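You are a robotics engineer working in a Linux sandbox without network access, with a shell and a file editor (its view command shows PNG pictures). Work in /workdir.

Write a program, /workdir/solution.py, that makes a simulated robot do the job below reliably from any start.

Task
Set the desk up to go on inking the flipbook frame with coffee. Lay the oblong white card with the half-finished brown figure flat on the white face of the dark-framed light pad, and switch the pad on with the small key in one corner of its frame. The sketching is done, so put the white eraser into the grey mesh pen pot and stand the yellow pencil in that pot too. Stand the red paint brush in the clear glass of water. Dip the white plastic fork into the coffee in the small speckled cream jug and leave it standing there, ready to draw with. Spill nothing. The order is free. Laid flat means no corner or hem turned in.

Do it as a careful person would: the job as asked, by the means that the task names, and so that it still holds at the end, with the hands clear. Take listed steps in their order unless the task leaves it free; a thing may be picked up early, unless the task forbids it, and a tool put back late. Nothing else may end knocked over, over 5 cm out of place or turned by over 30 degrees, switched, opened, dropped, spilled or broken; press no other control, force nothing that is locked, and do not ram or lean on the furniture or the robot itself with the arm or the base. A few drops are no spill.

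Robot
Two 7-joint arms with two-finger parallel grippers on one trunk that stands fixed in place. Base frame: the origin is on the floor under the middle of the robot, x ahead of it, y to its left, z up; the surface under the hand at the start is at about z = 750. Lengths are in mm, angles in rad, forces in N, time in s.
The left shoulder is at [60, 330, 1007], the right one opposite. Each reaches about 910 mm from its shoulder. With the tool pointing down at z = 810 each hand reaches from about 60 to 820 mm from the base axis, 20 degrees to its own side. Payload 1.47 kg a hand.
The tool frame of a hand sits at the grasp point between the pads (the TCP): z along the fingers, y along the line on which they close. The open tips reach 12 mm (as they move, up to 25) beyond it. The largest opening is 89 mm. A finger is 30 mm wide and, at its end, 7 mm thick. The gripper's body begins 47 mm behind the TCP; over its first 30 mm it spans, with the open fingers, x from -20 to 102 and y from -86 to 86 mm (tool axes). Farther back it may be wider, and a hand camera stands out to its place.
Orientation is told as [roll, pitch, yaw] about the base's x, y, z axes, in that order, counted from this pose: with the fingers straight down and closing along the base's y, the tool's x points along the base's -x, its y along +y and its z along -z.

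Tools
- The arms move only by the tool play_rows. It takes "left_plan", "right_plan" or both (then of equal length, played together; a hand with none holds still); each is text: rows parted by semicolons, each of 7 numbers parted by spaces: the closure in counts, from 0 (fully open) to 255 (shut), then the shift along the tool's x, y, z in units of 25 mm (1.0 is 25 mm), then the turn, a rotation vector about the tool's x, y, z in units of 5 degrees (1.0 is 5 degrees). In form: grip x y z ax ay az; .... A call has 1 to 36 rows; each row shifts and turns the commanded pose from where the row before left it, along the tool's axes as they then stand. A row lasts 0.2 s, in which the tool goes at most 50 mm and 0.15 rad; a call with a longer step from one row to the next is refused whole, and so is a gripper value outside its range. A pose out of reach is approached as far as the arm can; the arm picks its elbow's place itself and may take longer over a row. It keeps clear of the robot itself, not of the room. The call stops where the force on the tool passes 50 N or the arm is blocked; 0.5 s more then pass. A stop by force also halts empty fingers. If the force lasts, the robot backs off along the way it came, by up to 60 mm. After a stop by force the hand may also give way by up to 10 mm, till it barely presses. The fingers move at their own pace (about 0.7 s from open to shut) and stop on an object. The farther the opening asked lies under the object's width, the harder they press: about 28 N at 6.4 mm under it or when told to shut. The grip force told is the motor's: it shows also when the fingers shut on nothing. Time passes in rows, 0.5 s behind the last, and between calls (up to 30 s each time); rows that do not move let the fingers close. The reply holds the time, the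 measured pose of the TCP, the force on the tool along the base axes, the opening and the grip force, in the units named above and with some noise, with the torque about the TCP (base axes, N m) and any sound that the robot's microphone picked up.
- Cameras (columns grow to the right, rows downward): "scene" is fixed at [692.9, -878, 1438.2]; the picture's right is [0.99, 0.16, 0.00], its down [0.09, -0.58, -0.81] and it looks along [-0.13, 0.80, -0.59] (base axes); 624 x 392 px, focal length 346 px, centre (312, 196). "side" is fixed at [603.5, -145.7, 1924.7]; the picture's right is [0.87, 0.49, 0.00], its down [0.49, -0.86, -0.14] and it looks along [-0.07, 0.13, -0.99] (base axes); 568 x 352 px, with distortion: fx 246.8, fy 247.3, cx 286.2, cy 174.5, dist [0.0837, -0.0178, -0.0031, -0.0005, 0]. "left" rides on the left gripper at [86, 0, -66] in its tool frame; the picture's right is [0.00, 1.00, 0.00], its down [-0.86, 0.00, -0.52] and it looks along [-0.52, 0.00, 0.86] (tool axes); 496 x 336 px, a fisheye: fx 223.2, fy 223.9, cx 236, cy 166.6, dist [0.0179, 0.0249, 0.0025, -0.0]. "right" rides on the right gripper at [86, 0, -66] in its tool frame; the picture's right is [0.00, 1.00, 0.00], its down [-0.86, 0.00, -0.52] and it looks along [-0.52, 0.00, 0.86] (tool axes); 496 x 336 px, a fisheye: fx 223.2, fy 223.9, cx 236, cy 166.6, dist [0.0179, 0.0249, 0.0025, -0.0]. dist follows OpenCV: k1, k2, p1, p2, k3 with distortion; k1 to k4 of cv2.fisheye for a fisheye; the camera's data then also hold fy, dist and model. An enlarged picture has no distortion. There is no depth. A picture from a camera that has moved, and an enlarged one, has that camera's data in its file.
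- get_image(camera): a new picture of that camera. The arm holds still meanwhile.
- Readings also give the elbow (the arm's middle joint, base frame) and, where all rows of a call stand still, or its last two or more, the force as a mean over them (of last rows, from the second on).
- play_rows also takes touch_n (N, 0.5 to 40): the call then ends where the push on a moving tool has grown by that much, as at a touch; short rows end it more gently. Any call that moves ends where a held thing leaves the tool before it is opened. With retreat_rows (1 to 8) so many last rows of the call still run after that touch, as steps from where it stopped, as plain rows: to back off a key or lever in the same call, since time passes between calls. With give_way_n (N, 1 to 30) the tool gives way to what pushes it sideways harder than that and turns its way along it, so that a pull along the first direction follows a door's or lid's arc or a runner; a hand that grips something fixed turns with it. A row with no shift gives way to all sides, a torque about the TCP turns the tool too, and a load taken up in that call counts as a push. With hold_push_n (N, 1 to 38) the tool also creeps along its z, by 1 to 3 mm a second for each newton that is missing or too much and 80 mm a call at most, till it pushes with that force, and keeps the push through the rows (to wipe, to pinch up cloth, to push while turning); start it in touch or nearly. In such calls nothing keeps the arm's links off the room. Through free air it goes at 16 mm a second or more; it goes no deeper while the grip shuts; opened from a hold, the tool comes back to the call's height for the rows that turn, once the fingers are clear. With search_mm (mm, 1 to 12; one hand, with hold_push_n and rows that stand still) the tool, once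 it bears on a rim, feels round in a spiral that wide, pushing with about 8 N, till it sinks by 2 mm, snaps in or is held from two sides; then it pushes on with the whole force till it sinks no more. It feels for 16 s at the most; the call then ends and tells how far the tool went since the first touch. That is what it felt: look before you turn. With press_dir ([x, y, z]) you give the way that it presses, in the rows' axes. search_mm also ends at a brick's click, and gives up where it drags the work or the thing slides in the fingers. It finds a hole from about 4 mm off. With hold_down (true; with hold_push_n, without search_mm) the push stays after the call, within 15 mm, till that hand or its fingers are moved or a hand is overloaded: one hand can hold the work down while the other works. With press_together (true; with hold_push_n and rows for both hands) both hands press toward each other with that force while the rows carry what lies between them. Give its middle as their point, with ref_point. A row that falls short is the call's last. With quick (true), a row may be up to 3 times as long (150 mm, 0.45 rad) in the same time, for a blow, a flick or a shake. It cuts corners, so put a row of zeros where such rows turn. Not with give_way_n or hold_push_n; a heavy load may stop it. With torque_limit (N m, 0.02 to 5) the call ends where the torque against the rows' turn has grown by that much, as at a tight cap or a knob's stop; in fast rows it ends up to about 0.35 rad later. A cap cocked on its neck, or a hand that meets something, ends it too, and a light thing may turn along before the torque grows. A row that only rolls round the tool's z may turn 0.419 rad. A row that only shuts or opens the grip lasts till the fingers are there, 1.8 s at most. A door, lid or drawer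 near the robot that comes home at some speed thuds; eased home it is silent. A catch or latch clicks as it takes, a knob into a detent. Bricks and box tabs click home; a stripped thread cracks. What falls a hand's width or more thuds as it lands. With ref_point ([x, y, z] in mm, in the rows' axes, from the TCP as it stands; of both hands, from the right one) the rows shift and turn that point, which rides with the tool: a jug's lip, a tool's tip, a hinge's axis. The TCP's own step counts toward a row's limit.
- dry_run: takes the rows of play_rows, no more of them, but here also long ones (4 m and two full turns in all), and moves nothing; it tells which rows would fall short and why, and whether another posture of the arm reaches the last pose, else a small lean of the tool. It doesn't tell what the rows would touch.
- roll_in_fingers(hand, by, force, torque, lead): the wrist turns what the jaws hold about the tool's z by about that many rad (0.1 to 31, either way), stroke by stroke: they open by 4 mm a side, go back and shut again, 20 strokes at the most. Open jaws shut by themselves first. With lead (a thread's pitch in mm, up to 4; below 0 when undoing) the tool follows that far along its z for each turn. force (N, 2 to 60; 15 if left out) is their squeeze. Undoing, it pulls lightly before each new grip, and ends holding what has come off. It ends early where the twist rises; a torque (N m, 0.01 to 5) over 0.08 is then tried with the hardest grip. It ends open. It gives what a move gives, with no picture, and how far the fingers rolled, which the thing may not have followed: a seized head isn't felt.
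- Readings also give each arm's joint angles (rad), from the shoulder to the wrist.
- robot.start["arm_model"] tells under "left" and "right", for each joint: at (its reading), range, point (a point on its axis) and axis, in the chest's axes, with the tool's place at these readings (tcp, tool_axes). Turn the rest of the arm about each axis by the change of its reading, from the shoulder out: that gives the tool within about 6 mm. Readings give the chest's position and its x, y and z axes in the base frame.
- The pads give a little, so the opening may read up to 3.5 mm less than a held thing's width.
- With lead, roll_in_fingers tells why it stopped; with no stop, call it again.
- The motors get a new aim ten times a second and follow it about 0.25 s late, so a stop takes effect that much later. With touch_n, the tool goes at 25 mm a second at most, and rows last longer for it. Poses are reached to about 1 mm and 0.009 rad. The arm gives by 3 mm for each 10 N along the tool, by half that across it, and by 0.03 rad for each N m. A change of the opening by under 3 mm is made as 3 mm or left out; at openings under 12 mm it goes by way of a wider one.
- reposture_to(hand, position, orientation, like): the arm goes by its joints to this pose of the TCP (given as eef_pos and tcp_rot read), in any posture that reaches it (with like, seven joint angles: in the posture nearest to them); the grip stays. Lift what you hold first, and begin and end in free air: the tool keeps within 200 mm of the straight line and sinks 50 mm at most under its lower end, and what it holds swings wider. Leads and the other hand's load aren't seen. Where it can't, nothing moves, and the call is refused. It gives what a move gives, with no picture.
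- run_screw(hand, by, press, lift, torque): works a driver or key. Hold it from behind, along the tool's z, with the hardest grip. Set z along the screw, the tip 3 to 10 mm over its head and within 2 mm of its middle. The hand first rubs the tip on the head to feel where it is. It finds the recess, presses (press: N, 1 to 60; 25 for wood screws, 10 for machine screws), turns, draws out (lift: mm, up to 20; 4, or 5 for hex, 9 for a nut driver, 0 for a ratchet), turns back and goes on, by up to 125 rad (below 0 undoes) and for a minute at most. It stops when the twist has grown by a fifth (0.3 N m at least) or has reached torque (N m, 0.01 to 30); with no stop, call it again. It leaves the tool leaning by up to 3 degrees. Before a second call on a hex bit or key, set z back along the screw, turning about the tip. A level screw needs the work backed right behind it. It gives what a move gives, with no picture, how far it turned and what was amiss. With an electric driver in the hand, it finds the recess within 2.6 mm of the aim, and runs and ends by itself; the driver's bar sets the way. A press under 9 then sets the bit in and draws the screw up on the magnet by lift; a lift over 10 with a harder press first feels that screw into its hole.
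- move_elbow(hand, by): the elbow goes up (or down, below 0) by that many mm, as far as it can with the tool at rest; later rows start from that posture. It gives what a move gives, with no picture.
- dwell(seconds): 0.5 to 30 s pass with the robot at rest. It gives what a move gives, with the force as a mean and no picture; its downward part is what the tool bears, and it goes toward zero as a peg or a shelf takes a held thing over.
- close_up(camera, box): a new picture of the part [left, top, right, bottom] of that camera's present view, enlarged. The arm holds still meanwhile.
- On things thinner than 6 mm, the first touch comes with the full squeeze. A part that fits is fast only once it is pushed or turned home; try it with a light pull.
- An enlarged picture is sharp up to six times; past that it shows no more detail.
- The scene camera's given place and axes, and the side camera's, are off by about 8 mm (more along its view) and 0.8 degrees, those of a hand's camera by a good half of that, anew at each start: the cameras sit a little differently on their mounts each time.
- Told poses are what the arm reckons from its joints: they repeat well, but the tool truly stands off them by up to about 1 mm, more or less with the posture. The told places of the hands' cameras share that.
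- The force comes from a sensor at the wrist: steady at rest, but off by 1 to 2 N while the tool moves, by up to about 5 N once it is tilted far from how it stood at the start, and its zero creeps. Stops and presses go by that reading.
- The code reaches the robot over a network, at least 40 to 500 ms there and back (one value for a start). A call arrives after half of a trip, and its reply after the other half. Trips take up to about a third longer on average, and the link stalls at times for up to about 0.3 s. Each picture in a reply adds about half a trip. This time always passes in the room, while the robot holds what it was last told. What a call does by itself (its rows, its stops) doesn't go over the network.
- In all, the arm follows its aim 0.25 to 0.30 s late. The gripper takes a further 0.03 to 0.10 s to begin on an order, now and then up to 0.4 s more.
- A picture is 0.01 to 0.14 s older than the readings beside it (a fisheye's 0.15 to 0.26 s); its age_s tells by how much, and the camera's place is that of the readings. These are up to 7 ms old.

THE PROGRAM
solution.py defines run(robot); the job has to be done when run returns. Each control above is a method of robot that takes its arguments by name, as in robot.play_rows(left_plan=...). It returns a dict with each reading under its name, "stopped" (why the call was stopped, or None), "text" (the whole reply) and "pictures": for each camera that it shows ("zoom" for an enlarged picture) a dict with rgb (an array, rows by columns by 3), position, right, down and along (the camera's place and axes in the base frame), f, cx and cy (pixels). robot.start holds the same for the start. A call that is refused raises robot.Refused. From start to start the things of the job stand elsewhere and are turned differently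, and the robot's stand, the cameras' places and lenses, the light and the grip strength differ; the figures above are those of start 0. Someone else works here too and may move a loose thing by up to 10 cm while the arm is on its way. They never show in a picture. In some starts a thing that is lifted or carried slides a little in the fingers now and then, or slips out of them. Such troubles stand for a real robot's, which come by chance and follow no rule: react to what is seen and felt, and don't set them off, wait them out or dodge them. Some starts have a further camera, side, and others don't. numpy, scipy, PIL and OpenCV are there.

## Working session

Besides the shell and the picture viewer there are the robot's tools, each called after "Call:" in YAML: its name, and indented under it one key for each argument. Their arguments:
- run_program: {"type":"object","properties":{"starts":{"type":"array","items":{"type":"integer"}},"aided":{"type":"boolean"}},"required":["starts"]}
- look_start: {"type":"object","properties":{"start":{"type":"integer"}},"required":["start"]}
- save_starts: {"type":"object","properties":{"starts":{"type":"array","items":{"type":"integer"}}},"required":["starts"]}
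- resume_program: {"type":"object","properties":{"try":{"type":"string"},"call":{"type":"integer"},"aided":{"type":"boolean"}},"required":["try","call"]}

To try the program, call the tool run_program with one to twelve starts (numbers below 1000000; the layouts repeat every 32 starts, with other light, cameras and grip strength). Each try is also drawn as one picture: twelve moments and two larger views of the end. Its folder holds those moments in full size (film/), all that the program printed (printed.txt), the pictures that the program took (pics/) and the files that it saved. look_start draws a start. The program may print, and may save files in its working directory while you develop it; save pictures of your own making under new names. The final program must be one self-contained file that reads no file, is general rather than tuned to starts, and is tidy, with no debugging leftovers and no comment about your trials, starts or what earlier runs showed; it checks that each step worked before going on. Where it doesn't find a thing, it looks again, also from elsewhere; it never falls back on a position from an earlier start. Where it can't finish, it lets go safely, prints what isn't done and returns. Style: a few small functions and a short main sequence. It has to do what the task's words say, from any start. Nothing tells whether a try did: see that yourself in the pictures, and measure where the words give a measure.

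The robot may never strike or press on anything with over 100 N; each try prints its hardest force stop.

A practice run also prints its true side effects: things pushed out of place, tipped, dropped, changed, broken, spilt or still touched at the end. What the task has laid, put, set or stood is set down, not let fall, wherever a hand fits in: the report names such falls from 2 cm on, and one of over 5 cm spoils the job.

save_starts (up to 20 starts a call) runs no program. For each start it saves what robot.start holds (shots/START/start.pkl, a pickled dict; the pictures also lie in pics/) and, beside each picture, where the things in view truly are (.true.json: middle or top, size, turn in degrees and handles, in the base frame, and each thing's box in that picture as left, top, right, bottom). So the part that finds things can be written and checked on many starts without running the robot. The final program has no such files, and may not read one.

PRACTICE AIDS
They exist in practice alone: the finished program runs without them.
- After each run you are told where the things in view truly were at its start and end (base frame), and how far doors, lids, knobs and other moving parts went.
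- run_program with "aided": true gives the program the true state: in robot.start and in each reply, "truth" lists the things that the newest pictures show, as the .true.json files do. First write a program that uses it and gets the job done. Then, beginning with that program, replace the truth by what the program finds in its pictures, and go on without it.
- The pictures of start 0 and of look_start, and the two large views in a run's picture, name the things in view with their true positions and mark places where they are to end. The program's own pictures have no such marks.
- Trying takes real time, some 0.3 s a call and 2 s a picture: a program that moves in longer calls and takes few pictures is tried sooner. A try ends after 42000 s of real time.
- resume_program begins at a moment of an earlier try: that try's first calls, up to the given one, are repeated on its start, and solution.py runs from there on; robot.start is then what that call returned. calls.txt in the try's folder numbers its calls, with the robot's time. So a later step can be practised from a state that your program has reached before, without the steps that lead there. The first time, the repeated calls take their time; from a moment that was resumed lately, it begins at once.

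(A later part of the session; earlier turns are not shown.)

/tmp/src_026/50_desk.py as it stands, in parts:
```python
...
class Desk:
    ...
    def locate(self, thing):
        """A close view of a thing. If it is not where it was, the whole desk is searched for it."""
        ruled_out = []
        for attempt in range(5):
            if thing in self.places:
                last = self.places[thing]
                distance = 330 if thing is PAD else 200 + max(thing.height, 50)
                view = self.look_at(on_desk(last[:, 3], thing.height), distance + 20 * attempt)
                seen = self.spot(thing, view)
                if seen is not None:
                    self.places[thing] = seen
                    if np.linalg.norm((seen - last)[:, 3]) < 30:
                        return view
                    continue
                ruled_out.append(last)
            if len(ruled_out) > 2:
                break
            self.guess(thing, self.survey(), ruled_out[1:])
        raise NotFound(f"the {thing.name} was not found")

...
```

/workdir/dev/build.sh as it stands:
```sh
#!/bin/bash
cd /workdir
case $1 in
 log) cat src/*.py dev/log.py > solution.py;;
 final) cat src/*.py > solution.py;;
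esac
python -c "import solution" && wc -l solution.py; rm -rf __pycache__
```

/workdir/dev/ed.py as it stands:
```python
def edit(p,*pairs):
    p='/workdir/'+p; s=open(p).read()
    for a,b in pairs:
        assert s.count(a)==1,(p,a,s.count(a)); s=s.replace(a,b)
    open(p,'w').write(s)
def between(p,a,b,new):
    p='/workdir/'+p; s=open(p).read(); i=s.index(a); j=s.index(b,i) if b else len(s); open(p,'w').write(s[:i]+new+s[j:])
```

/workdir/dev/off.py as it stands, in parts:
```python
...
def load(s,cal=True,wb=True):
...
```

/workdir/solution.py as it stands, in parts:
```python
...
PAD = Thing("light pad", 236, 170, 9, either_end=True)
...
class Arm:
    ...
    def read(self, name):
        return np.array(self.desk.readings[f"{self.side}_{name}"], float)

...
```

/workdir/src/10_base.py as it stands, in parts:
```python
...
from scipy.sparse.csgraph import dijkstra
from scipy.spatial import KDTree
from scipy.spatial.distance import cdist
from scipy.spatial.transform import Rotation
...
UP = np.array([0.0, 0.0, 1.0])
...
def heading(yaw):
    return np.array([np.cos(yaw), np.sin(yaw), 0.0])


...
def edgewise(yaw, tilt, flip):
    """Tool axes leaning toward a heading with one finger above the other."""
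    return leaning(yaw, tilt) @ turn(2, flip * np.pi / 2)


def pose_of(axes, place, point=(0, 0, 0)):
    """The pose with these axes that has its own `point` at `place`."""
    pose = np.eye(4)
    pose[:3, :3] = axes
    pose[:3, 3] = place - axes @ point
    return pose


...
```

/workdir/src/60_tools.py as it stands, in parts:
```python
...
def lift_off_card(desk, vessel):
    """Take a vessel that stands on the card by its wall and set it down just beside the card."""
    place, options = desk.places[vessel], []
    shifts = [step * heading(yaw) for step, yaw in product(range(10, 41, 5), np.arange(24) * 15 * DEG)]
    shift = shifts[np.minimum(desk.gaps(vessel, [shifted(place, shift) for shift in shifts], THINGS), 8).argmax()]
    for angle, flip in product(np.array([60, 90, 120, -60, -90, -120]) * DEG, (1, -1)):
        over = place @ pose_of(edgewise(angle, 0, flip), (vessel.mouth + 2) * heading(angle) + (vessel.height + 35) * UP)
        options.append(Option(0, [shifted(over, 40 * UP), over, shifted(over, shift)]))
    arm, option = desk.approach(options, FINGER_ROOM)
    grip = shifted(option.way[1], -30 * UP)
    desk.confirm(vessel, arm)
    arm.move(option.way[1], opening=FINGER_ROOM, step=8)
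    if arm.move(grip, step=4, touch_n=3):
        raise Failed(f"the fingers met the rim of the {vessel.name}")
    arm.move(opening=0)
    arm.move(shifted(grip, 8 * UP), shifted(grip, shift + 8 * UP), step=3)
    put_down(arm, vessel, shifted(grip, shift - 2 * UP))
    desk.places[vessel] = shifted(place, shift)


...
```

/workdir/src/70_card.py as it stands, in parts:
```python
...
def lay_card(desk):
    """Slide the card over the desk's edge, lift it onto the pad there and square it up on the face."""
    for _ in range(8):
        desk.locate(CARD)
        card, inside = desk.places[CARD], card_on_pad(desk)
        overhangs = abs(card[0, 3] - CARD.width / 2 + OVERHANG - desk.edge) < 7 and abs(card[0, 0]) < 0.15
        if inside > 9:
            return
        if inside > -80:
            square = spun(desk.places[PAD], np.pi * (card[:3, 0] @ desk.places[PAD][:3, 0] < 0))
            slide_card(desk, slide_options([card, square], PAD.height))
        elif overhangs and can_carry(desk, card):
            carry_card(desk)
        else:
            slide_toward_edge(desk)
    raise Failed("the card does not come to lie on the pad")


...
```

```bash
cd /workdir && ls runs | tail -20 && ls shots && ls dev && cat dev/ends.py dev/res.py dev/log.py && python - <<'E'
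import json,glob
d=json.load(open(glob.glob('shots/0/pics/*scene*.true.json')[0]))
print(type(d), d if not isinstance(d,(list,dict)) else '')
items=d if isinstance(d,list) else d.get('things',d)
for t in items: print(t if isinstance(t,str) else {k:v for k,v in t.items() if k!='box'})
E
```

```text
025_start37
025_start38
025_start40
025_start41
025_start42
025_start43
025_start44
025_start46
026_start20
026_start21
026_start22
026_start23
026_start24
026_start36
027_start45
027_start47
027_start50
027_start53
027_start54
027_start78
0
1
10
11
12
13
14
15
16
17
18
19
2
3
4
5
6
7
8
9
aid.py
build.sh
collect_solution.py
draw.py
ed.py
ends.py
fake.py
keep.py
kin.py
kin0.py
lib0.py
log.py
mont.py
off.py
ortho.py
ov.py
res.py
summ.py
t1.py
t_cal.py
t_cal2.py
t_cal3.py
t_card.py
t_find.py
t_glass.py
t_jug.py
t_lit.py
t_plan.py
t_reach.py
t_reg.py
t_route.py
t_runs.py
t_tip.py
t_wb.py
v1.py
v2.py
v3.py
v4.py
v5.py
v6.py
v7.py
why.py
import sys,glob,cv2,numpy as np
ims=[]
for r in sorted(sum((glob.glob(f'/workdir/runs/{a}*') for a in sys.argv[1:]),[])):
    F=sorted(glob.glob(r+'/film/*.png'))
    if not F: continue
    im=cv2.imread(r+'/film.png'); h,w=im.shape[:2]
    print(r,im.shape,[f.split('/')[-1] for f in F[-3:]]) if not ims else 0
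    im=cv2.imread(F[-1]); im=cv2.resize(im,(660,im.shape[0]*660//im.shape[1]),interpolation=cv2.INTER_AREA); cv2.putText(im,r.split('_')[-1],(5,20),0,.7,(0,255,0),2); ims.append(im)
while len(ims)%3: ims.append(ims[0]*0)
cv2.imwrite('/workdir/view/a.png',np.vstack([np.hstack(ims[k:k+3]) for k in range(0,len(ims),3)]))
# usage: res.py "code" run:index ...   (state is picked by the clock of the resumed start: nearest joints)
import sys,pickle,os,numpy as np
os.system('/workdir/dev/build.sh log')
S=[]
for a in sys.argv[2:]:
    r,i=a.split(':'); D=pickle.load(open(f'/workdir/runs/{r}/data.pkl','rb')); d=D[int(i)]
    cal={x['side']:x['cal'].tolist() for x in D}
    S.append(dict(q=np.array(d['joints']).tolist(),places={n:p.tolist() for n,p in d['places'].items()},stowed=d['stowed'],edge=d['edge'],cal=cal))
open('/workdir/solution.py','a').write(f'''
def run(robot):
    desk = Desk(robot); BY = {{t.name: t for t in THINGS}}
    s = min({S!r}, key=lambda s: np.abs(np.array(s['q']) - [a.joints for a in desk.arms]).sum())
    desk.places = {{BY[n]: np.array(p) for n, p in s['places'].items()}}; desk.stowed = {{BY[n] for n in s['stowed']}}; desk.lifted = set(desk.stowed); desk.edge = s['edge']
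    for a in desk.arms: a.camera_error = np.array(s['cal'][a.side])
    try: {sys.argv[1]}
    finally: pickle.dump(LOG, open('data.pkl', 'wb'))
''')


# ======== development logging
import pickle, traceback, time, sys
np.set_printoptions(precision=1, suppress=True, linewidth=200)
NAMES = {'eraser': 'eraser', 'pencil': 'pencil', 'brush': 'paint brush', 'fork': 'stained plastic fork', 'pen pot': 'pen pot',
         'glass': 'rinsing glass', 'jug': 'small coffee jug', 'card': 'half-inked card', 'light pad': 'light pad face'}
TRUTH = {}; LOG = []; CLOCK = [0]; FRESH = set(); NCALL = [0]; QUIET = [False]
def note(*a):
    if not QUIET[0]: print(f'[{CLOCK[0]:.0f}s c{NCALL[0]} #{len(LOG) - 1}]', *[round(float(x), 2) if isinstance(x, (float, np.floating)) else x for x in a], flush=True, file=open('notes.txt', 'a'))
def true_pose(thing, T=None):
    t = (T or TRUTH)[NAMES[thing.name]]; c = np.array(t.get('centre', t.get('top'))); yaw = t.get('yaw', 0) * DEG
    if thing is CARD:
        k = np.array(t['own_corners']); c = k.mean(0); yaw = bearing(k[1] - k[0] + k[2] - k[3])
    if thing in (BRUSH, FORK): yaw += np.pi
    if thing is JUG: c = c - 15 * heading(yaw)
    return pose_of(turn(2, yaw), on_desk(c))
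def stack(): return [(f.f_code.co_name, getattr(f.f_locals.get('thing'), 'name', None)) for f, _ in traceback.walk_stack(sys._getframe(2)) if f.f_code.co_name != 'wrapped'][:6]
def hook(owner, name, after, before=None):
    old = owner[name] if isinstance(owner, dict) else getattr(owner, name)
    def wrapped(*a, **k):
        if before: before(*a, **k)
        try: r = old(*a, **k)
        except Failed as e:
            if not hasattr(e, 'told'): e.told = 1; note('FAILED', name, str(e)[:160])
            raise
        if after: after(r, *a, **k)
        return r
    if isinstance(owner, dict): owner[name] = wrapped
    else: setattr(owner, name, wrapped)
def _call(r, self, name, **k):
    CLOCK[0] = r.get('clock', CLOCK[0]); NCALL[0] += 1
    if r.get('pictures'):
        FRESH.clear()
        for t in r.get('truth', []): TRUTH[t['name']] = t; FRESH.add(t['name'])
    for l in r['text'].split('\n'):
        if 'heard' in l or 'short' in l: note('HEARD' if 'thud' in l else name, l[:120])
def _look(v, self, arm, box=None):
    LOG.append(dict(tag=stack(), side=arm.side, pic=v.picture, truth=dict(TRUTH), fresh=set(FRESH), pose=arm.pose, opening=v.opening, edge=self.edge,
                    joints=[a.joints for a in self.arms], stowed=[t.name for t in self.stowed], places={t.name: p for t, p in self.places.items()}, cal=arm.camera_error))
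def _find(r, self, thing, *a):
    p = r[1]; t = true_pose(thing) if NAMES[thing.name] in TRUTH else None
    note('find', thing.name, stack()[:2][-1][0], r[0], p is not None and np.r_[p[:2, 3], bearing(p[:, 0]) / DEG], '' if t is None or p is None else (p - t)[:2, 3])
def _move(r, arm, *w, **k):
    if 'touch_n' in k or k.get('opening') == 0: note('  move', stack()[0][0], 'touch' if r else '', (arm.pose - (w[-1] if w else arm.aim))[:3, 3], 'F', arm.read('wrist_force'), 'w', arm.read('grip_width'))
def _approach(r, desk, options, opening):
    if len(r[1].way) > 1: note('PLAN', stack()[0], r[0].side, 'tilt', np.arccos(-r[1].way[1][2, 2]) / DEG, 'pen', r[1].penalty, r[0].joints)
hook(Desk, 'call', _call); hook(Desk, 'look', _look); hook(Sight, 'find', _find); hook(Arm, 'move', _move); hook(Desk, 'approach', _approach)
hook(Arm, 'travel', None); hook(Desk, 'take_stock', lambda r, d: note('edge', d.edge, 'pad-395', d.places[PAD][0, 3] - 395, [(a.camera_error[:3, 3], 100 * a.camera_gain) for a in d.arms]))
hook(Arm, 'settle', lambda r, arm, d: note('  settle', apply(arm.pose, [(-15, 0, 25), (15, 0, 25)])[:, 2].min() - DESK_Z))
for n in ('shows_pad_lit', 'is_home', 'card_on_pad'): hook(globals(), n, lambda r, *a, n=n: note(n, getattr(a[-1], 'name', ''), r))
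for n in ('stow', 'lay_card', 'switch_on'): hook(globals(), n, None)
_run = run
def run(robot):
    t0 = time.time()
    try: _run(robot)
    finally:
        note('cpu', time.process_time(), 'wall', time.time() - t0)
        pickle.dump(LOG, open('data.pkl', 'wb')); pickle.dump(robot.start['pictures'], open('start.pkl', 'wb'))
<class 'dict'> 
{'name': 'half-inked card', 'centre': [660.0, -20.0, 750.0], 'corners': [[708.0, -96.0, 750.0], [708.0, 56.0, 750.0], [612.0, 56.0, 750.0], [612.0, -96.0, 750.0]], 'top_z': 750.0, 'own_corners': [[612.0, 56.0, 750.0], [612.0, -96.0, 750.0], [708.0, -96.0, 750.0], [708.0, 56.0, 750.0]], 'lies_open': 1.0}
{'name': 'light pad face', 'top': [725.0, 220.0, 759.0], 'size': [200.0, 136.0], 'yaw': -90.0}
{'name': 'eraser', 'centre': [389.0, -54.0, 755.0], 'size': [50.0, 20.0, 11.0], 'yaw': -15.0, 'tilt': 0, 'foot_top_z': [750.0, 761.0]}
{'name': 'pen pot', 'centre': [577.0, 370.0, 799.0], 'size': [80.0, 80.0, 98.0], 'yaw': -101.0, 'tilt': 0, 'foot_top_z': [750.0, 848.0]}
{'name': 'pencil', 'centre': [398.0, 59.0, 754.0], 'size': [175.0, 8.0, 7.0], 'yaw': -48.0, 'tilt': 0, 'foot_top_z': [750.0, 757.0]}
{'name': 'paint brush', 'centre': [690.0, -473.0, 753.0], 'size': [185.0, 7.0, 7.0], 'yaw': 3.0, 'tilt': 1, 'foot_top_z': [748.0, 759.0]}
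{'name': 'rinsing glass', 'centre': [525.0, -449.0, 796.0], 'size': [80.0, 78.0, 92.0], 'yaw': 51.0, 'tilt': 0, 'foot_top_z': [750.0, 842.0]}
{'name': 'stained plastic fork', 'centre': [612.0, -108.0, 756.0], 'size': [152.0, 22.0, 12.0], 'yaw': -54.0, 'tilt': 0, 'foot_top_z': [750.0, 762.0]}
{'name': 'small coffee jug', 'centre': [790.0, -223.0, 790.0], 'size': [92.0, 60.0, 80.0], 'yaw': -104.0, 'tilt': 0, 'foot_top_z': [750.0, 830.0], 'handles': [[780.0, -265.0, 801.0]]}
```

View /workdir/start0/pics/000_scene.png

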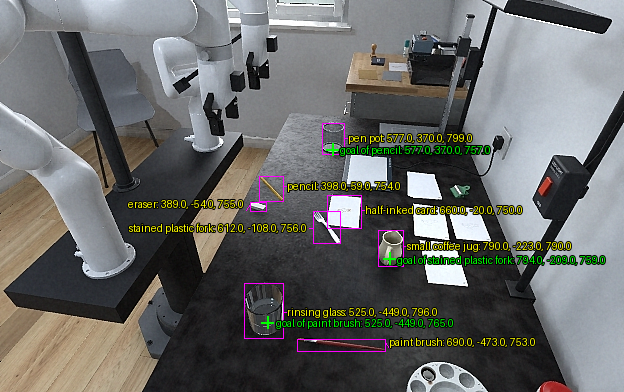

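```bash
cd /workdir && cp -r src /tmp/src_027 && python - <<'E'
exec(open('/workdir/dev/ed.py').read())
edit('src/50_desk.py',
("""            if len(ruled_out) > 2:
                break
""","""            if len(ruled_out) > 2:
                self.places[thing] = ruled_out[1]  # the arms still keep off its likeliest place
                break
"""))
edit('src/70_card.py',
('''square it up on the face."""
    for _ in range(8):
''','''square it up on the face."""
    desk.locate(PAD)
    for _ in range(8):
'''))
E
dev/build.sh final; awk 'length>120{print FILENAME": "FNR": "length}' src/*.py; python -m pyflakes solution.py 2>&1 | head; python -m pycodestyle --max-line-length=120 solution.py 2>&1 | head
python - <<'E'
import ast,collections
s=open('/workdir/solution.py').read(); t=ast.parse(s)
use=collections.Counter()
for n in ast.walk(t):
    if isinstance(n,ast.Name) and isinstance(n.ctx,ast.Load): use[n.id]+=1
    if isinstance(n,ast.Attribute) and isinstance(n.ctx,ast.Load): use[n.attr]+=1
for n in ast.walk(t):
    if isinstance(n,(ast.FunctionDef,ast.ClassDef)) and not use[n.name]: print('unused def',n.name)
    if isinstance(n,ast.Name) and isinstance(n.ctx,ast.Store) and not use[n.id] and n.id!='_': print('unused name',n.id,n.lineno)
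    if isinstance(n,ast.alias) and not use[n.asname or n.name]: print('unused import',n.name)
    if isinstance(n,ast.FunctionDef):
        loads={m.id for m in ast.walk(n) if isinstance(m,ast.Name) and isinstance(m.ctx,ast.Load)}
        st={m.id for m in ast.walk(n) if isinstance(m,ast.Name) and isinstance(m.ctx,ast.Store)}|{a.arg for a in n.args.args}
        u=st-loads-{'_','self'}
        if u: print('unused local',n.name,u)
print(max((n.end_lineno-n.lineno+1,n.name) for n in ast.walk(t) if isinstance(n,ast.FunctionDef)))
E
ls runs/027_start45; cat runs/027_start45/printed.txt; tail -3 runs/027_start45/calls.txt
```

```text
1471 solution.py
src/60_tools.py: 165: 121
python3.13: No module named pyflakes
python3.13: No module named pycodestyle
unused import KDTree
unused def __init__
unused def __init__
unused def __init__
unused def __init__
unused def __init__
(29, 'mount_error')
calls.txt
data.pkl
film
film.png
notes.txt
pics
printed.txt
solution.py
start.pkl
369 611.2 s dwell
370 611.3 s close_up
371 614.6 s reposture_to
```

```bash
cd /workdir && python - <<'E'
exec(open('/workdir/dev/ed.py').read())
edit('src/10_base.py',("from scipy.spatial import KDTree\n",""))
edit('src/60_tools.py',
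("""        over = place @ pose_of(edgewise(angle, 0, flip), (vessel.mouth + 2) * heading(angle) + (vessel.height + 35) * UP)
""","""        rim = (vessel.mouth + 2) * heading(angle) + vessel.height * UP
        over = place @ pose_of(edgewise(angle, 0, flip), rim + 35 * UP)
"""))
E
grep -n KDTree dev/*.py src/*.py; dev/build.sh final; cat dev/t_tip.py
```

```text
1471 solution.py
exec(open('/workdir/dev/off.py').read())
import os,re
out={}
for r in sorted(os.listdir('runs')):
    if r[:3]<'014' or not os.path.exists(f'runs/{r}/data.pkl'): continue
    D,A=load(r); plans=[(int(m[0]),m[1],float(m[2])) for m in re.findall(r"#(\d+)\] PLAN \('carry_home', '(\w+)'\) \w+ tilt ([\d.]+)",open(f'runs/{r}/notes.txt').read())]
    for i0,name,tilt in plans:
        i=i0+2
        if name=='eraser' or i>=len(D) or D[i]['tag'][1][0]!='stand_in': continue
        th=BY[name]; v=D[i]['view']; g=grasp_on(th.grip_at,tilt*DEG); P=D[i]['pose']@np.linalg.inv(g)
        z,y=np.meshgrid(np.arange(-45,45,.5),np.arange(-16,16,.5),indexing='ij')
        col,_=v.sample(apply(P,np.stack([0*z+th.length/2,y,z+th.height/2],-1)))
        out.setdefault(name,[]).append((r,tilt,col))
rows=[]
for name,L in out.items():
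    ims=[]
    for r,tilt,c in sorted(L,key=lambda x:x[1])[-31:]:
        c=c.copy(); c[90,::4]=(0,255,0); cv2.putText(c,f'{r[1:3]}/{r.split("start")[1]}',(0,10),0,.35,(0,255,0)); cv2.putText(c,f'{tilt:.0f}',(0,22),0,.35,(0,255,0)); ims.append(c)
    rows+=ims+[ims[0]*0]*(31-len(ims))
sheet(rows,31)
```

Call:
run_program:
  starts: [25,26,27,28,29,30,31]

```text
start 25: the program ran to its end; ended at 597 s after 348 calls; force stops 0; side effects: none; picture: runs/028_start25/film.png
truly, at the start (base frame, mm): half-inked card middle [660.0, 30.0, 750.0], its own corners [[611.0, 106.0, 750.0], [612.0, -46.0, 750.0], [708.0, -46.0, 750.0], [708.0, 106.0, 750.0]], 100% lying open; light pad face top [725.0, 270.0, 759.0], turned -90.0 degrees; eraser middle [462.0, -118.0, 755.0], turned -150.0 degrees; pen pot middle [543.0, 239.0, 799.0], turned -32.0 degrees; pencil middle [455.0, 19.0, 754.0], turned 78.0 degrees; paint brush middle [669.0, -372.0, 753.0], turned -36.0 degrees; rinsing glass middle [512.0, -515.0, 796.0], turned 3.0 degrees; stained plastic fork middle [714.0, 39.0, 756.0], turned -20.0 degrees; small coffee jug middle [777.0, -124.0, 790.0], turned 63.0 degrees
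truly, at the end (base frame, mm): half-inked card middle [726.0, 270.0, 759.0], its own corners [[678.0, 346.0, 759.0], [678.0, 194.0, 759.0], [774.0, 193.0, 759.0], [775.0, 346.0, 759.0]], 100% lying open; light pad face top [725.0, 270.0, 759.0], turned -90.0 degrees; light pad power key middle [803.0, 167.0, 759.0], slid to -0.0 (shut 0.0, open 2.0); eraser middle [535.0, 234.0, 759.0], turned -155.0 degrees; pen pot middle [543.0, 238.0, 799.0], turned -31.0 degrees; pencil middle [535.0, 222.0, 828.0], turned 74.0 degrees; paint brush middle [507.0, -541.0, 834.0], turned -91.0 degrees; rinsing glass middle [512.0, -515.0, 796.0], turned 3.0 degrees; stained plastic fork middle [785.0, -148.0, 822.0], turned -34.0 degrees; small coffee jug middle [777.0, -124.0, 790.0], turned 63.0 degrees
truly, parts that move: lens flap turns from 0 (shut) to 150 (open) degrees: 0 at the start, 0 to 0 on the way, 0 at the end; camera carriage slides from -160 (shut) to 40 (open) mm: -0.1 at the start, -0.1 to -0.1 on the way, -0.1 at the end; light pad power key slides from 0 (shut) to 2 (open) mm: -0 at the start, -0 to 1 on the way, -0 at the end; key lamp switch turns from -8 (shut) to 8 (open) degrees: 8 at the start, 8 to 8 on the way, 8 at the end; green clip tab turns from 0 (shut) to 32 (open) degrees: -0 at the start, -0 to -0 on the way, -0 at the end; desk fan speed dial turns from 0 (shut) to 120 (open) degrees: 0 at the start, 0 to 0 on the way, 0 at the end; dial turns from 0 (shut) to 355 (open) degrees: 0 at the start, 0 to 0 on the way, 0 at the end

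start 26: the program ran to its end; ended at 477 s after 300 calls; force stops 0; side effects: none; picture: runs/028_start26/film.png
truly, at the start (base frame, mm): half-inked card middle [660.0, -20.0, 750.0], its own corners [[612.0, 56.0, 750.0], [612.0, -96.0, 750.0], [708.0, -96.0, 750.0], [708.0, 56.0, 750.0]], 100% lying open; light pad face top [725.0, 220.0, 759.0], turned -90.0 degrees; eraser middle [566.0, -120.0, 755.0], turned -174.0 degrees; pen pot middle [637.0, 433.0, 799.0], turned 144.0 degrees; pencil middle [445.0, 22.0, 754.0], turned -23.0 degrees; paint brush middle [669.0, -411.0, 753.0], turned 50.0 degrees; rinsing glass middle [438.0, -174.0, 796.0], turned -7.0 degrees; stained plastic fork middle [476.0, -376.0, 756.0], turned -54.0 degrees; small coffee jug middle [732.0, -162.0, 790.0], turned -152.0 degrees
truly, at the end (base frame, mm): half-inked card middle [729.0, 218.0, 759.0], its own corners [[680.0, 294.0, 759.0], [680.0, 142.0, 759.0], [777.0, 142.0, 759.0], [777.0, 294.0, 759.0]], 100% lying open; light pad face top [725.0, 220.0, 759.0], turned -90.0 degrees; light pad power key middle [803.0, 117.0, 759.0], slid to -0.0 (shut 0.0, open 2.0); eraser middle [636.0, 441.0, 759.0], turned -90.0 degrees; pen pot middle [636.0, 432.0, 799.0], turned 143.0 degrees; pencil middle [652.0, 425.0, 828.0], turned 144.0 degrees; paint brush middle [434.0, -148.0, 834.0], turned 95.0 degrees; rinsing glass middle [438.0, -174.0, 796.0], turned -7.0 degrees; stained plastic fork middle [761.0, -165.0, 822.0], turned -33.0 degrees; small coffee jug middle [732.0, -162.0, 790.0], turned -152.0 degrees
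truly, parts that move: lens flap turns from 0 (shut) to 150 (open) degrees: 0 at the start, 0 to 0 on the way, 0 at the end; shutter button slides from 0 (shut) to 3 (open) mm: -0 at the start, -0 to -0 on the way, -0 at the end; camera power dial turns from 0 (shut) to 60 (open) degrees: 0 at the start, 0 to 0 on the way, 0 at the end; camera carriage slides from -160 (shut) to 40 (open) mm: -0.1 at the start, -0.1 to -0.1 on the way, -0.1 at the end; light pad power key slides from 0 (shut) to 2 (open) mm: -0 at the start, -0 to 1 on the way, -0 at the end; key lamp switch turns from -8 (shut) to 8 (open) degrees: 8 at the start, 8 to 8 on the way, 8 at the end; green clip tab turns from 0 (shut) to 32 (open) degrees: -0 at the start, -0 to -0 on the way, -0 at the end; dial turns from 0 (shut) to 355 (open) degrees: 0 at the start, 0 to 0 on the way, 0 at the end

start 27: the program ran to its end; ended at 555 s after 345 calls; force stops 0; side effects: none; picture: runs/028_start27/film.png
truly, at the start (base frame, mm): half-inked card middle [660.0, 30.0, 750.0], its own corners [[612.0, 106.0, 750.0], [612.0, -46.0, 750.0], [708.0, -46.0, 750.0], [708.0, 106.0, 750.0]], 100% lying open; light pad face top [725.0, 270.0, 759.0], turned -90.0 degrees; eraser middle [450.0, -54.0, 755.0], turned -160.0 degrees; pen pot middle [398.0, 271.0, 799.0], turned -94.0 degrees; pencil middle [528.0, 110.0, 754.0], turned -38.0 degrees; paint brush middle [700.0, -325.0, 753.0], turned 26.0 degrees; rinsing glass middle [569.0, -73.0, 796.0], turned -8.0 degrees; stained plastic fork middle [391.0, -200.0, 755.0], turned -168.0 degrees; small coffee jug middle [803.0, -121.0, 790.0], turned 47.0 degrees
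truly, at the end (base frame, mm): half-inked card middle [728.0, 270.0, 759.0], its own corners [[680.0, 346.0, 759.0], [680.0, 194.0, 759.0], [776.0, 194.0, 759.0], [776.0, 346.0, 759.0]], 100% lying open; light pad face top [725.0, 270.0, 759.0], turned -90.0 degrees; light pad power key middle [803.0, 167.0, 759.0], slid to -0.0 (shut 0.0, open 2.0); eraser middle [391.0, 261.0, 759.0], turned -141.0 degrees; pen pot middle [399.0, 268.0, 799.0], turned -94.0 degrees; pencil middle [390.0, 284.0, 827.0], turned -63.0 degrees; paint brush middle [569.0, -99.0, 834.0], turned -88.0 degrees; rinsing glass middle [569.0, -73.0, 796.0], turned -8.0 degrees; stained plastic fork middle [810.0, -141.0, 822.0], turned -29.0 degrees; small coffee jug middle [803.0, -121.0, 790.0], turned 47.0 degrees
truly, parts that move: light pad power key slides from 0 (shut) to 2 (open) mm: -0 at the start, -0 to 1 on the way, -0 at the end; lens flap turns from 0 (shut) to 150 (open) degrees: 0 at the start, 0 to 0 on the way, 0 at the end; shutter button slides from 0 (shut) to 3 (open) mm: -0 at the start, -0 to -0 on the way, -0 at the end; camera power dial turns from 0 (shut) to 60 (open) degrees: 0 at the start, 0 to 0 on the way, 0 at the end; camera carriage slides from -160 (shut) to 40 (open) mm: -0.1 at the start, -0.1 to -0.1 on the way, -0.1 at the end; key lamp switch turns from -8 (shut) to 8 (open) degrees: 8 at the start, 8 to 8 on the way, 8 at the end; green clip tab turns from 0 (shut) to 32 (open) degrees: -0 at the start, -0 to -0 on the way, -0 at the end; dial turns from 0 (shut) to 355 (open) degrees: 0 at the start, 0 to 0 on the way, 0 at the end

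start 28: the program ran to its end; ended at 479 s after 286 calls; force stops 0; side effects: none; picture: runs/028_start28/film.png
truly, at the start (base frame, mm): half-inked card middle [710.0, -20.0, 750.0], its own corners [[662.0, 56.0, 750.0], [662.0, -96.0, 750.0], [758.0, -96.0, 750.0], [758.0, 56.0, 750.0]], 100% lying open; light pad face top [775.0, 220.0, 759.0], turned -90.0 degrees; eraser middle [445.0, 123.0, 755.0], turned -92.0 degrees; pen pot middle [519.0, 221.0, 799.0], turned -156.0 degrees; pencil middle [668.0, -208.0, 754.0], turned -80.0 degrees; paint brush middle [844.0, -309.0, 753.0], turned -139.0 degrees; rinsing glass middle [460.0, -214.0, 796.0], turned -96.0 degrees; stained plastic fork middle [458.0, -342.0, 756.0], turned -121.0 degrees; small coffee jug middle [833.0, -5.0, 790.0], turned 146.0 degrees
truly, at the end (base frame, mm): half-inked card middle [778.0, 219.0, 759.0], its own corners [[725.0, 292.0, 759.0], [734.0, 140.0, 759.0], [830.0, 145.0, 759.0], [822.0, 297.0, 759.0]], 100% lying open; light pad face top [775.0, 220.0, 759.0], turned -90.0 degrees; light pad power key middle [853.0, 117.0, 759.0], slid to -0.0 (shut 0.0, open 2.0); eraser middle [514.0, 209.0, 774.0], turned -93.0 degrees; pen pot middle [515.0, 220.0, 799.0], turned -156.0 degrees; pencil middle [506.0, 235.0, 828.0], turned -46.0 degrees; paint brush middle [470.0, -238.0, 835.0], turned -60.0 degrees; rinsing glass middle [460.0, -214.0, 796.0], turned -96.0 degrees; stained plastic fork middle [865.0, -15.0, 822.0], turned -2.0 degrees; small coffee jug middle [833.0, -5.0, 790.0], turned 146.0 degrees
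truly, parts that move: lens flap turns from 0 (shut) to 150 (open) degrees: 0 at the start, 0 to 0 on the way, 0 at the end; shutter button slides from 0 (shut) to 3 (open) mm: -0 at the start, -0 to -0 on the way, -0 at the end; camera power dial turns from 0 (shut) to 60 (open) degrees: 0 at the start, 0 to 0 on the way, 0 at the end; camera carriage slides from -160 (shut) to 40 (open) mm: -0.1 at the start, -0.1 to -0.1 on the way, -0.1 at the end; light pad power key slides from 0 (shut) to 2 (open) mm: -0 at the start, -0 to 0.8 on the way, -0 at the end; green clip tab turns from 0 (shut) to 32 (open) degrees: -0 at the start, -0 to -0 on the way, -0 at the end; key lamp switch turns from -8 (shut) to 8 (open) degrees: 8 at the start, 8 to 8 on the way, 8 at the end; dial turns from 0 (shut) to 355 (open) degrees: 0 at the start, 0 to 0 on the way, 0 at the end

start 29: the program ran to its end; ended at 671 s after 370 calls; force stops 0; side effects: none; picture: runs/028_start29/film.png
truly, at the start (base frame, mm): half-inked card middle [660.0, 30.0, 750.0], its own corners [[612.0, 106.0, 750.0], [612.0, -46.0, 750.0], [708.0, -46.0, 750.0], [708.0, 106.0, 750.0]], 100% lying open; light pad face top [725.0, 270.0, 759.0], turned -90.0 degrees; light pad power key middle [803.0, 167.0, 759.0], slid to -0.0 (shut 0.0, open 2.0); eraser middle [356.0, -4.0, 755.0], turned -27.0 degrees; pen pot middle [590.0, 123.0, 799.0], turned 176.0 degrees; pencil middle [434.0, 201.0, 754.0], turned -19.0 degrees; paint brush middle [727.0, -292.0, 753.0], turned 24.0 degrees; rinsing glass middle [445.0, -451.0, 796.0], turned 109.0 degrees; stained plastic fork middle [768.0, 80.0, 756.0], turned 55.0 degrees; small coffee jug middle [771.0, -38.0, 790.0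], turned 1.0 degrees
truly, at the end (base frame, mm): half-inked card middle [725.0, 270.0, 759.0], its own corners [[677.0, 346.0, 759.0], [677.0, 194.0, 759.0], [773.0, 193.0, 759.0], [774.0, 346.0, 759.0]], 100% lying open; light pad face top [725.0, 270.0, 759.0], turned -90.0 degrees; light pad power key middle [803.0, 167.0, 759.0], slid to -0.0 (shut 0.0, open 2.0); eraser middle [567.0, 139.0, 759.0], turned 9.0 degrees; pen pot middle [578.0, 141.0, 799.0], turned 175.0 degrees; pencil middle [570.0, 157.0, 828.0], turned -60.0 degrees; paint brush middle [449.0, -425.0, 834.0], turned 89.0 degrees; rinsing glass middle [445.0, -451.0, 796.0], turned 109.0 degrees; stained plastic fork middle [772.0, -48.0, 822.0], turned -33.0 degrees; small coffee jug middle [771.0, -38.0, 790.0], turned 1.0 degrees
truly, parts that move: light pad power key slides from 0 (shut) to 2 (open) mm: -0 at the start, -0 to 1 on the way, -0 at the end; lens flap turns from 0 (shut) to 150 (open) degrees: 0 at the start, 0 to 0 on the way, 0 at the end; camera carriage slides from -160 (shut) to 40 (open) mm: -0.1 at the start, -0.1 to -0.1 on the way, -0.1 at the end; green clip tab turns from 0 (shut) to 32 (open) degrees: -0 at the start, -0 to -0 on the way, -0 at the end; key lamp switch turns from -8 (shut) to 8 (open) degrees: 8 at the start, 8 to 8 on the way, 8 at the end; dial turns from 0 (shut) to 355 (open) degrees: 0 at the start, 0 to 0 on the way, 0 at the end; desk fan speed dial turns from 0 (shut) to 120 (open) degrees: 0 at the start, 0 to 0 on the way, 0 at the end

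start 30: the program ran to its end; ended at 563 s after 380 calls; force stops 0; side effects: none; picture: runs/028_start30/film.png
truly, at the start (base frame, mm): half-inked card middle [660.0, 30.0, 750.0], its own corners [[612.0, 106.0, 750.0], [612.0, -46.0, 750.0], [708.0, -46.0, 750.0], [708.0, 106.0, 750.0]], 100% lying open; light pad face top [725.0, 270.0, 759.0], turned -90.0 degrees; eraser middle [492.0, 45.0, 755.0], turned -36.0 degrees; pen pot middle [563.0, 315.0, 799.0], turned 84.0 degrees; pencil middle [779.0, -28.0, 754.0], turned -50.0 degrees; paint brush middle [727.0, -400.0, 753.0], turned 49.0 degrees; rinsing glass middle [523.0, -397.0, 796.0], turned -100.0 degrees; stained plastic fork middle [789.0, -201.0, 756.0], turned -42.0 degrees; small coffee jug middle [662.0, -190.0, 790.0], turned -119.0 degrees
truly, at the end (base frame, mm): half-inked card middle [722.0, 269.0, 759.0], its own corners [[671.0, 343.0, 759.0], [678.0, 191.0, 759.0], [774.0, 195.0, 759.0], [767.0, 347.0, 759.0]], 100% lying open; light pad face top [725.0, 270.0, 759.0], turned -90.0 degrees; light pad power key middle [803.0, 167.0, 759.0], slid to -0.0 (shut 0.0, open 2.0); eraser middle [560.0, 325.0, 759.0], turned -80.0 degrees; pen pot middle [562.0, 315.0, 799.0], turned 83.0 degrees; pencil middle [575.0, 328.0, 828.0], turned -121.0 degrees; paint brush middle [526.0, -371.0, 835.0], turned 89.0 degrees; rinsing glass middle [523.0, -397.0, 796.0], turned -100.0 degrees; stained plastic fork middle [678.0, -194.0, 822.0], turned -62.0 degrees; small coffee jug middle [662.0, -190.0, 790.0], turned -119.0 degrees
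truly, parts that move: light pad power key slides from 0 (shut) to 2 (open) mm: -0 at the start, -0 to 1 on the way, -0 at the end; lens flap turns from 0 (shut) to 150 (open) degrees: 0 at the start, 0 to 0 on the way, 0 at the end; shutter button slides from 0 (shut) to 3 (open) mm: -0 at the start, -0 to -0 on the way, -0 at the end; camera power dial turns from 0 (shut) to 60 (open) degrees: 0 at the start, 0 to 0 on the way, 0 at the end; camera carriage slides from -160 (shut) to 40 (open) mm: -0.1 at the start, -0.1 to -0.1 on the way, -0.1 at the end; key lamp switch turns from -8 (shut) to 8 (open) degrees: 8 at the start, 8 to 8 on the way, 8 at the end; green clip tab turns from 0 (shut) to 32 (open) degrees: -0 at the start, -0 to -0 on the way, -0 at the end; desk fan speed dial turns from 0 (shut) to 120 (open) degrees: 0 at the start, 0 to 0 on the way, 0 at the end

start 31: the program ran to its end; ended at 802 s after 480 calls; force stops 0; side effects: none; picture: runs/028_start31/film.png
truly, at the start (base frame, mm): half-inked card middle [510.0, 30.0, 750.0], its own corners [[462.0, 106.0, 750.0], [462.0, -46.0, 750.0], [558.0, -46.0, 750.0], [558.0, 106.0, 750.0]], 100% lying open; light pad face top [575.0, 270.0, 759.0], turned -90.0 degrees; eraser middle [336.0, -174.0, 755.0], turned 53.0 degrees; pen pot middle [262.0, 269.0, 799.0], turned 32.0 degrees; pencil middle [429.0, -90.0, 754.0], turned -161.0 degrees; paint brush middle [913.0, -289.0, 753.0], turned -1.0 degrees; rinsing glass middle [263.0, -434.0, 796.0], turned -77.0 degrees; stained plastic fork middle [228.0, -62.0, 756.0], turned 102.0 degrees; small coffee jug middle [442.0, -254.0, 790.0], turned 37.0 degrees; light pad middle [575.0, 270.0, 754.0],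 turned -90.0 degrees
truly, at the end (base frame, mm): half-inked card middle [573.0, 269.0, 759.0], its own corners [[526.0, 345.0, 759.0], [525.0, 193.0, 759.0], [621.0, 192.0, 759.0], [622.0, 345.0, 759.0]], 100% lying open; light pad face top [575.0, 270.0, 759.0], turned -90.0 degrees; light pad power key middle [653.0, 167.0, 759.0], slid to -0.0 (shut 0.0, open 2.0); eraser middle [256.0, 281.0, 776.0], turned 89.0 degrees; pen pot middle [262.0, 269.0, 799.0], turned 32.0 degrees; pencil middle [262.0, 287.0, 827.0], turned -90.0 degrees; paint brush middle [246.0, -455.0, 835.0], turned -116.0 degrees; rinsing glass middle [263.0, -434.0, 796.0], turned -77.0 degrees; stained plastic fork middle [429.0, -244.0, 822.0], turned 90.0 degrees; small coffee jug middle [442.0, -254.0, 790.0], turned 37.0 degrees; lens flap middle [717.0, 550.0, 1081.0], turned to 0.0 degrees (shut 0.0, open 150.0); camera power dial middle [722.0, 578.0, 1165.0], turned to 0.0 degrees (shut 0.0, open 60.0); camera carriage middle [758.0, 549.0, 1131.0], slid to -0.1 (shut -160.0, open 40.0); paper napkin middle [520.0, -600.0, 750.0], its own corners [[443.0, -550.0, 750.0], [470.0, -677.0, 750.0], [597.0, -650.0, 751.0], [570.0, -523.0, 751.0]], 100% lying open
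truly, parts that move: lens flap turns from 0 (shut) to 150 (open) degrees: 0 at the start, 0 to 0 on the way, 0 at the end; camera carriage slides from -160 (shut) to 40 (open) mm: -0.1 at the start, -0.1 to -0.1 on the way, -0.1 at the end; camera power dial turns from 0 (shut) to 60 (open) degrees: 0 at the start, 0 to 0 on the way, 0 at the end; key lamp switch turns from -8 (shut) to 8 (open) degrees: 8 at the start, 8 to 8 on the way, 8 at the end; desk fan vanes turns from 0 (shut) to 180 (open) degrees: 0 at the start, 0 to 0 on the way, 0 at the end; light pad power key slides from 0 (shut) to 2 (open) mm: -0 at the start, -0 to 0.9 on the way, -0 at the end; green clip tab turns from 0 (shut) to 32 (open) degrees: -0 at the start, -0 to -0 on the way, -0 at the end; fill lamp switch turns from -8 (shut) to 8 (open) degrees: 8 at the start, 8 to 8 on the way, 8 at the end
```

```bash
cd /workdir && python dev/ends.py 028 && for r in runs/028*; do echo "$r: $(cat $r/printed.txt | head -3)"; done; head -5 runs/028_start31/calls.txt; grep -v -E "^[0-9]+ [0-9.]+ s [a-z_]+$" runs/028*/calls.txt | head -30
```

```text
/workdir/runs/028_start25 (1000, 1280, 3) ['09_409s.png', '10_506s.png', '11_597s.png']
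runs/028_start25: 
runs/028_start26: 
runs/028_start27: 
runs/028_start28: 
runs/028_start29: 
runs/028_start30: 
runs/028_start31: 
1 1.1 s dwell
2 1.2 s get_image
3 2.4 s dwell
4 2.5 s get_image
5 5.3 s reposture_to
```

View /workdir/view/a.png

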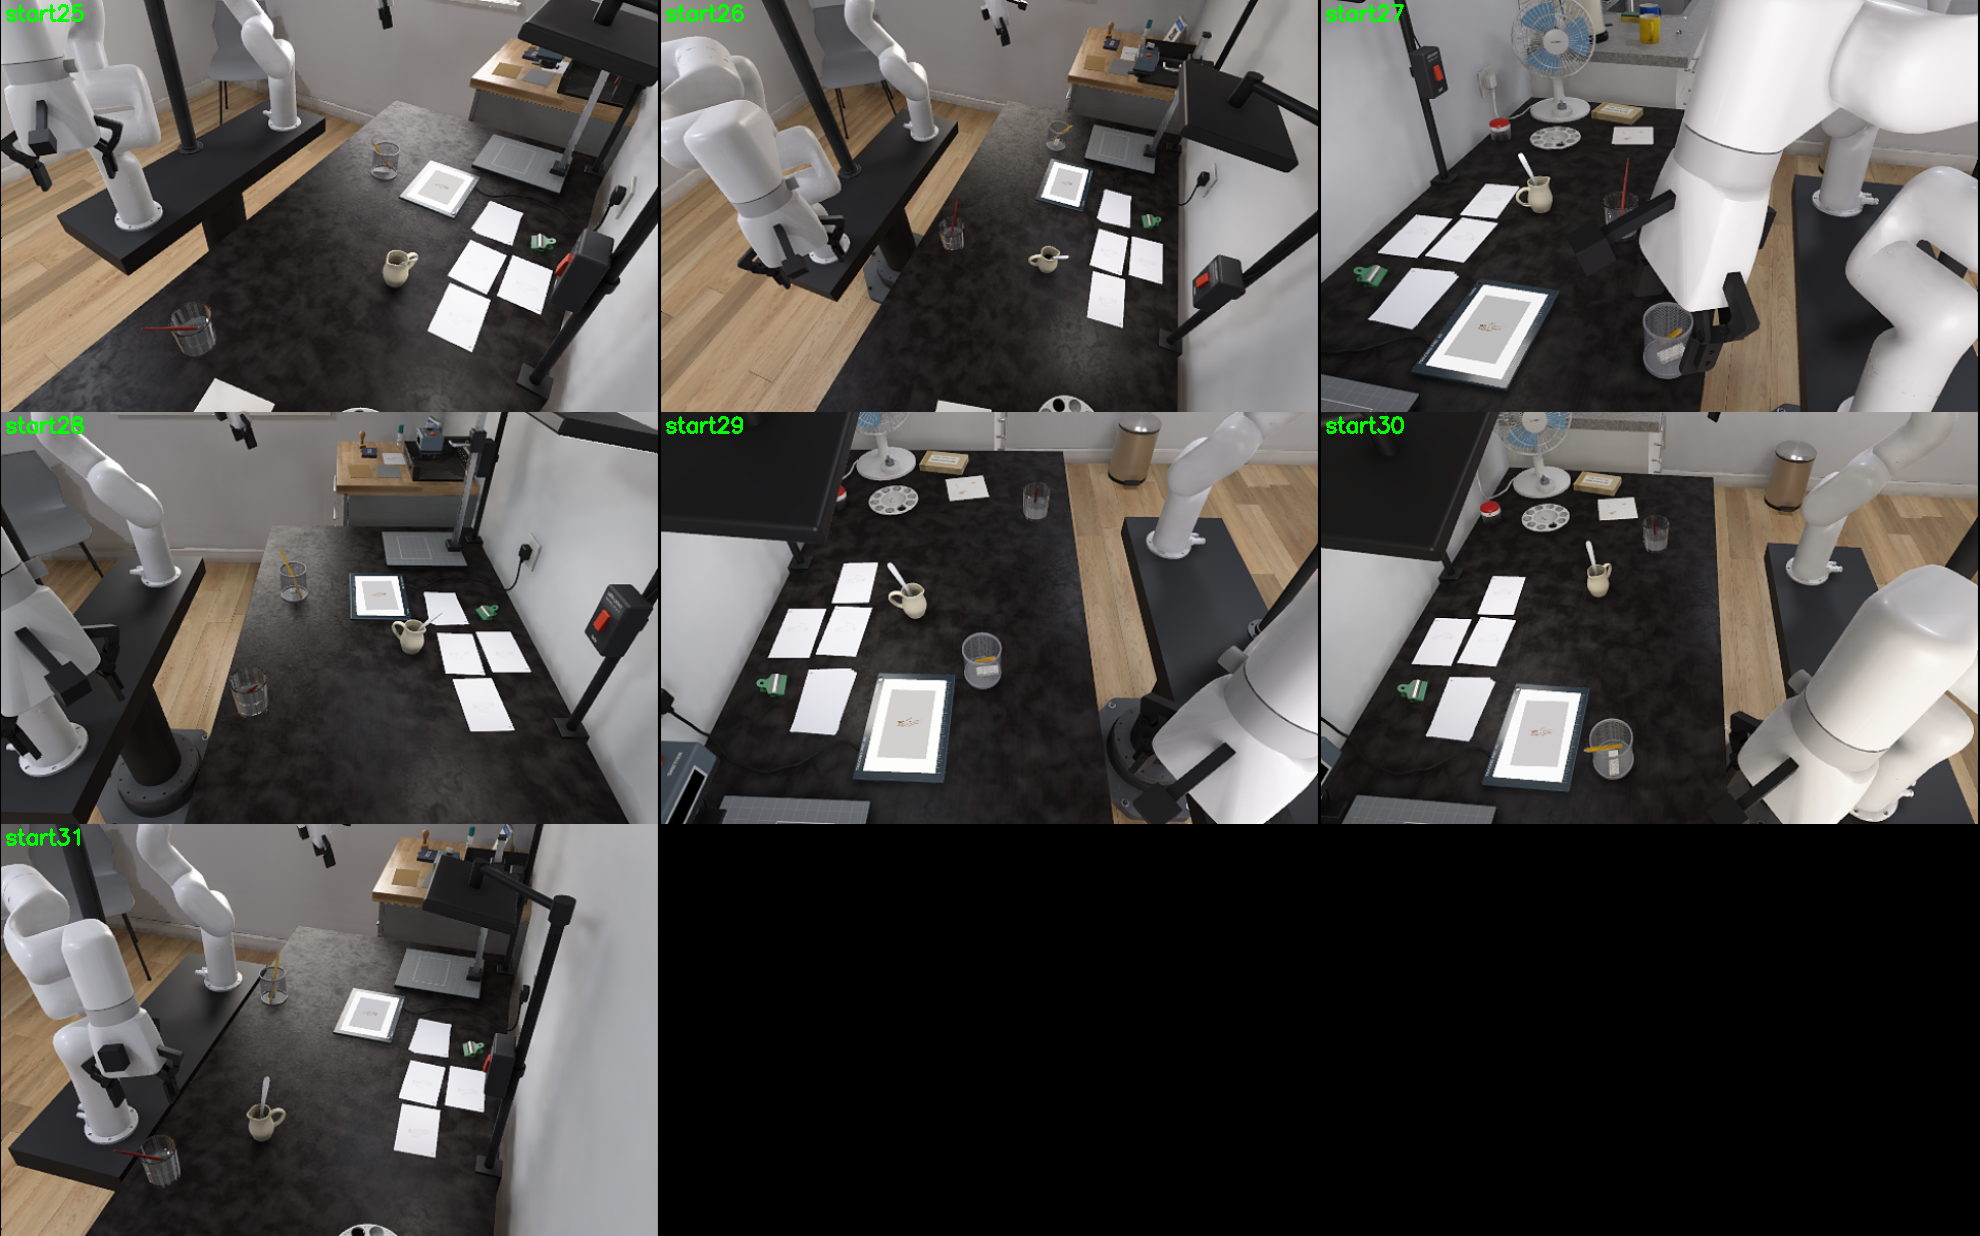

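```bash
cd /workdir && ls runs/028_start31/ && ls runs/028_start31/pics | head -8 && ls runs/028_start31/pics | wc -l && cat runs/028_start31/pics/$(ls runs/028_start31/pics | grep json | sed -n 20p) | head -c 600; echo; python - <<'E'
import glob
ab={'dwell':'.','get_image':'I','close_up':'Z','reposture_to':'r','play_rows':'p','dry_run':'D'}
for r in sorted(glob.glob('/workdir/runs/028*')):
    s=''.join(ab.get(l.split()[-1],'?') for l in open(r+'/calls.txt')).replace('.I','I').replace('.Z','Z')
    import re
    s=re.sub('r+',' ',s); s=re.sub('p+',lambda m:str(len(m[0])),s)
    print(r[-2:],s)
E
```

```text
calls.txt
film
film.png
pics
printed.txt
solution.py
000_left.json
000_left.png
000_right.json
000_right.png
000_scene.json
000_scene.png
000_side.json
000_side.png
148
{"position": [261.1, 265.7, 1146.2], "right": [-0.3054, -0.9522, 0.0017], "down": [-0.9226, 0.2964, 0.2469], "along": [-0.2356, 0.0738, -0.9691], "f": 372.7, "cx": 247.8, "cy": 378.6, "age_s": 0.206}
25 II I I I I I I I I Z Z Z Z D4 1Z Z Z DI2.9I4 1Z Z Z DI2.12 Z 1Z DI2.10 1Z Z Z DI2.9I3I3 1Z Z Z DI2.10I3I3 1Z Z Z DI2.9I2 1Z Z Z DI4 1Z D1I4 5 1Z DI4 1Z Z Z Z Z Z Z Z 
26 II I I I I I I I I Z Z Z Z D4 1Z Z Z DI2.13 1Z Z DI2.8I4 1Z Z Z DI2.9I3I3 1Z Z Z DI2.7I3I3 Z Z Z DI2.10I3I3 1Z Z Z DI4 1Z D1I9 1Z Z Z 1Z Z Z Z Z 
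27 II I I I I I I I I Z Z Z Z D4 1Z Z Z DI2.9I4 1Z Z Z DI2.12 Z 1Z DI2.8I3I3 Z Z Z 1DI2.8I2I3 Z 1Z Z DI2.11 1Z Z DI2.10I3I3 1Z Z Z DI5 1Z D1I9 1Z Z Z Z Z Z Z Z 
28 II I I I I I I I I Z Z Z Z D4 1Z Z Z DI2.9I4 1Z Z Z DI2.11I3I3 1Z Z Z DI2.4I3I3 Z Z 1Z DI2.7I3I3 Z Z Z DI4 1Z D1I9 1Z DI4 1Z DI4 1Z Z Z 1Z Z Z Z Z 
29 II I I I I I I I I Z Z Z Z D4 1Z Z DI7 1Z Z DI2.9I4 1Z Z Z DI2.11 1Z Z DI2.10I3I3 1Z Z Z DI2.10 1Z Z DI2.8I3I3 1Z Z Z DI2.9I3I3 Z Z Z DI4 1Z D1I4 5 1Z DI4 1Z Z Z 1Z Z Z Z Z 
30 II I I I I I I I I Z Z Z Z D4 1Z Z Z DI2.10I4 1Z Z Z DI2.8I3I3 1Z Z Z DI2.12 1Z Z DI1 Z Z Z DI2.9I3I3 1Z Z Z DI2.11 1Z Z DI2.8I3I3 1Z Z Z DI4 1Z D1I9 1Z Z DI4 1Z DI4 1Z DI4 1Z Z Z Z Z Z Z Z 
31 II I I I I I I I I Z Z Z Z D4 1Z Z Z DI2.10I1 Z Z Z DI2.9 1Z Z Z 1D D D D1 Z Z D D D D1 Z Z D D D DI1 Z Z D D D D1 Z Z DI2.9I3I3 1Z Z Z DI2.10 1Z Z DI2.7I3I3 1Z Z Z DI6 1Z D1I9 1Z DI4 1Z Z Z Z Z Z Z D D D D1 Z Z D D D DI2.8I3I3 1Z Z Z 
```

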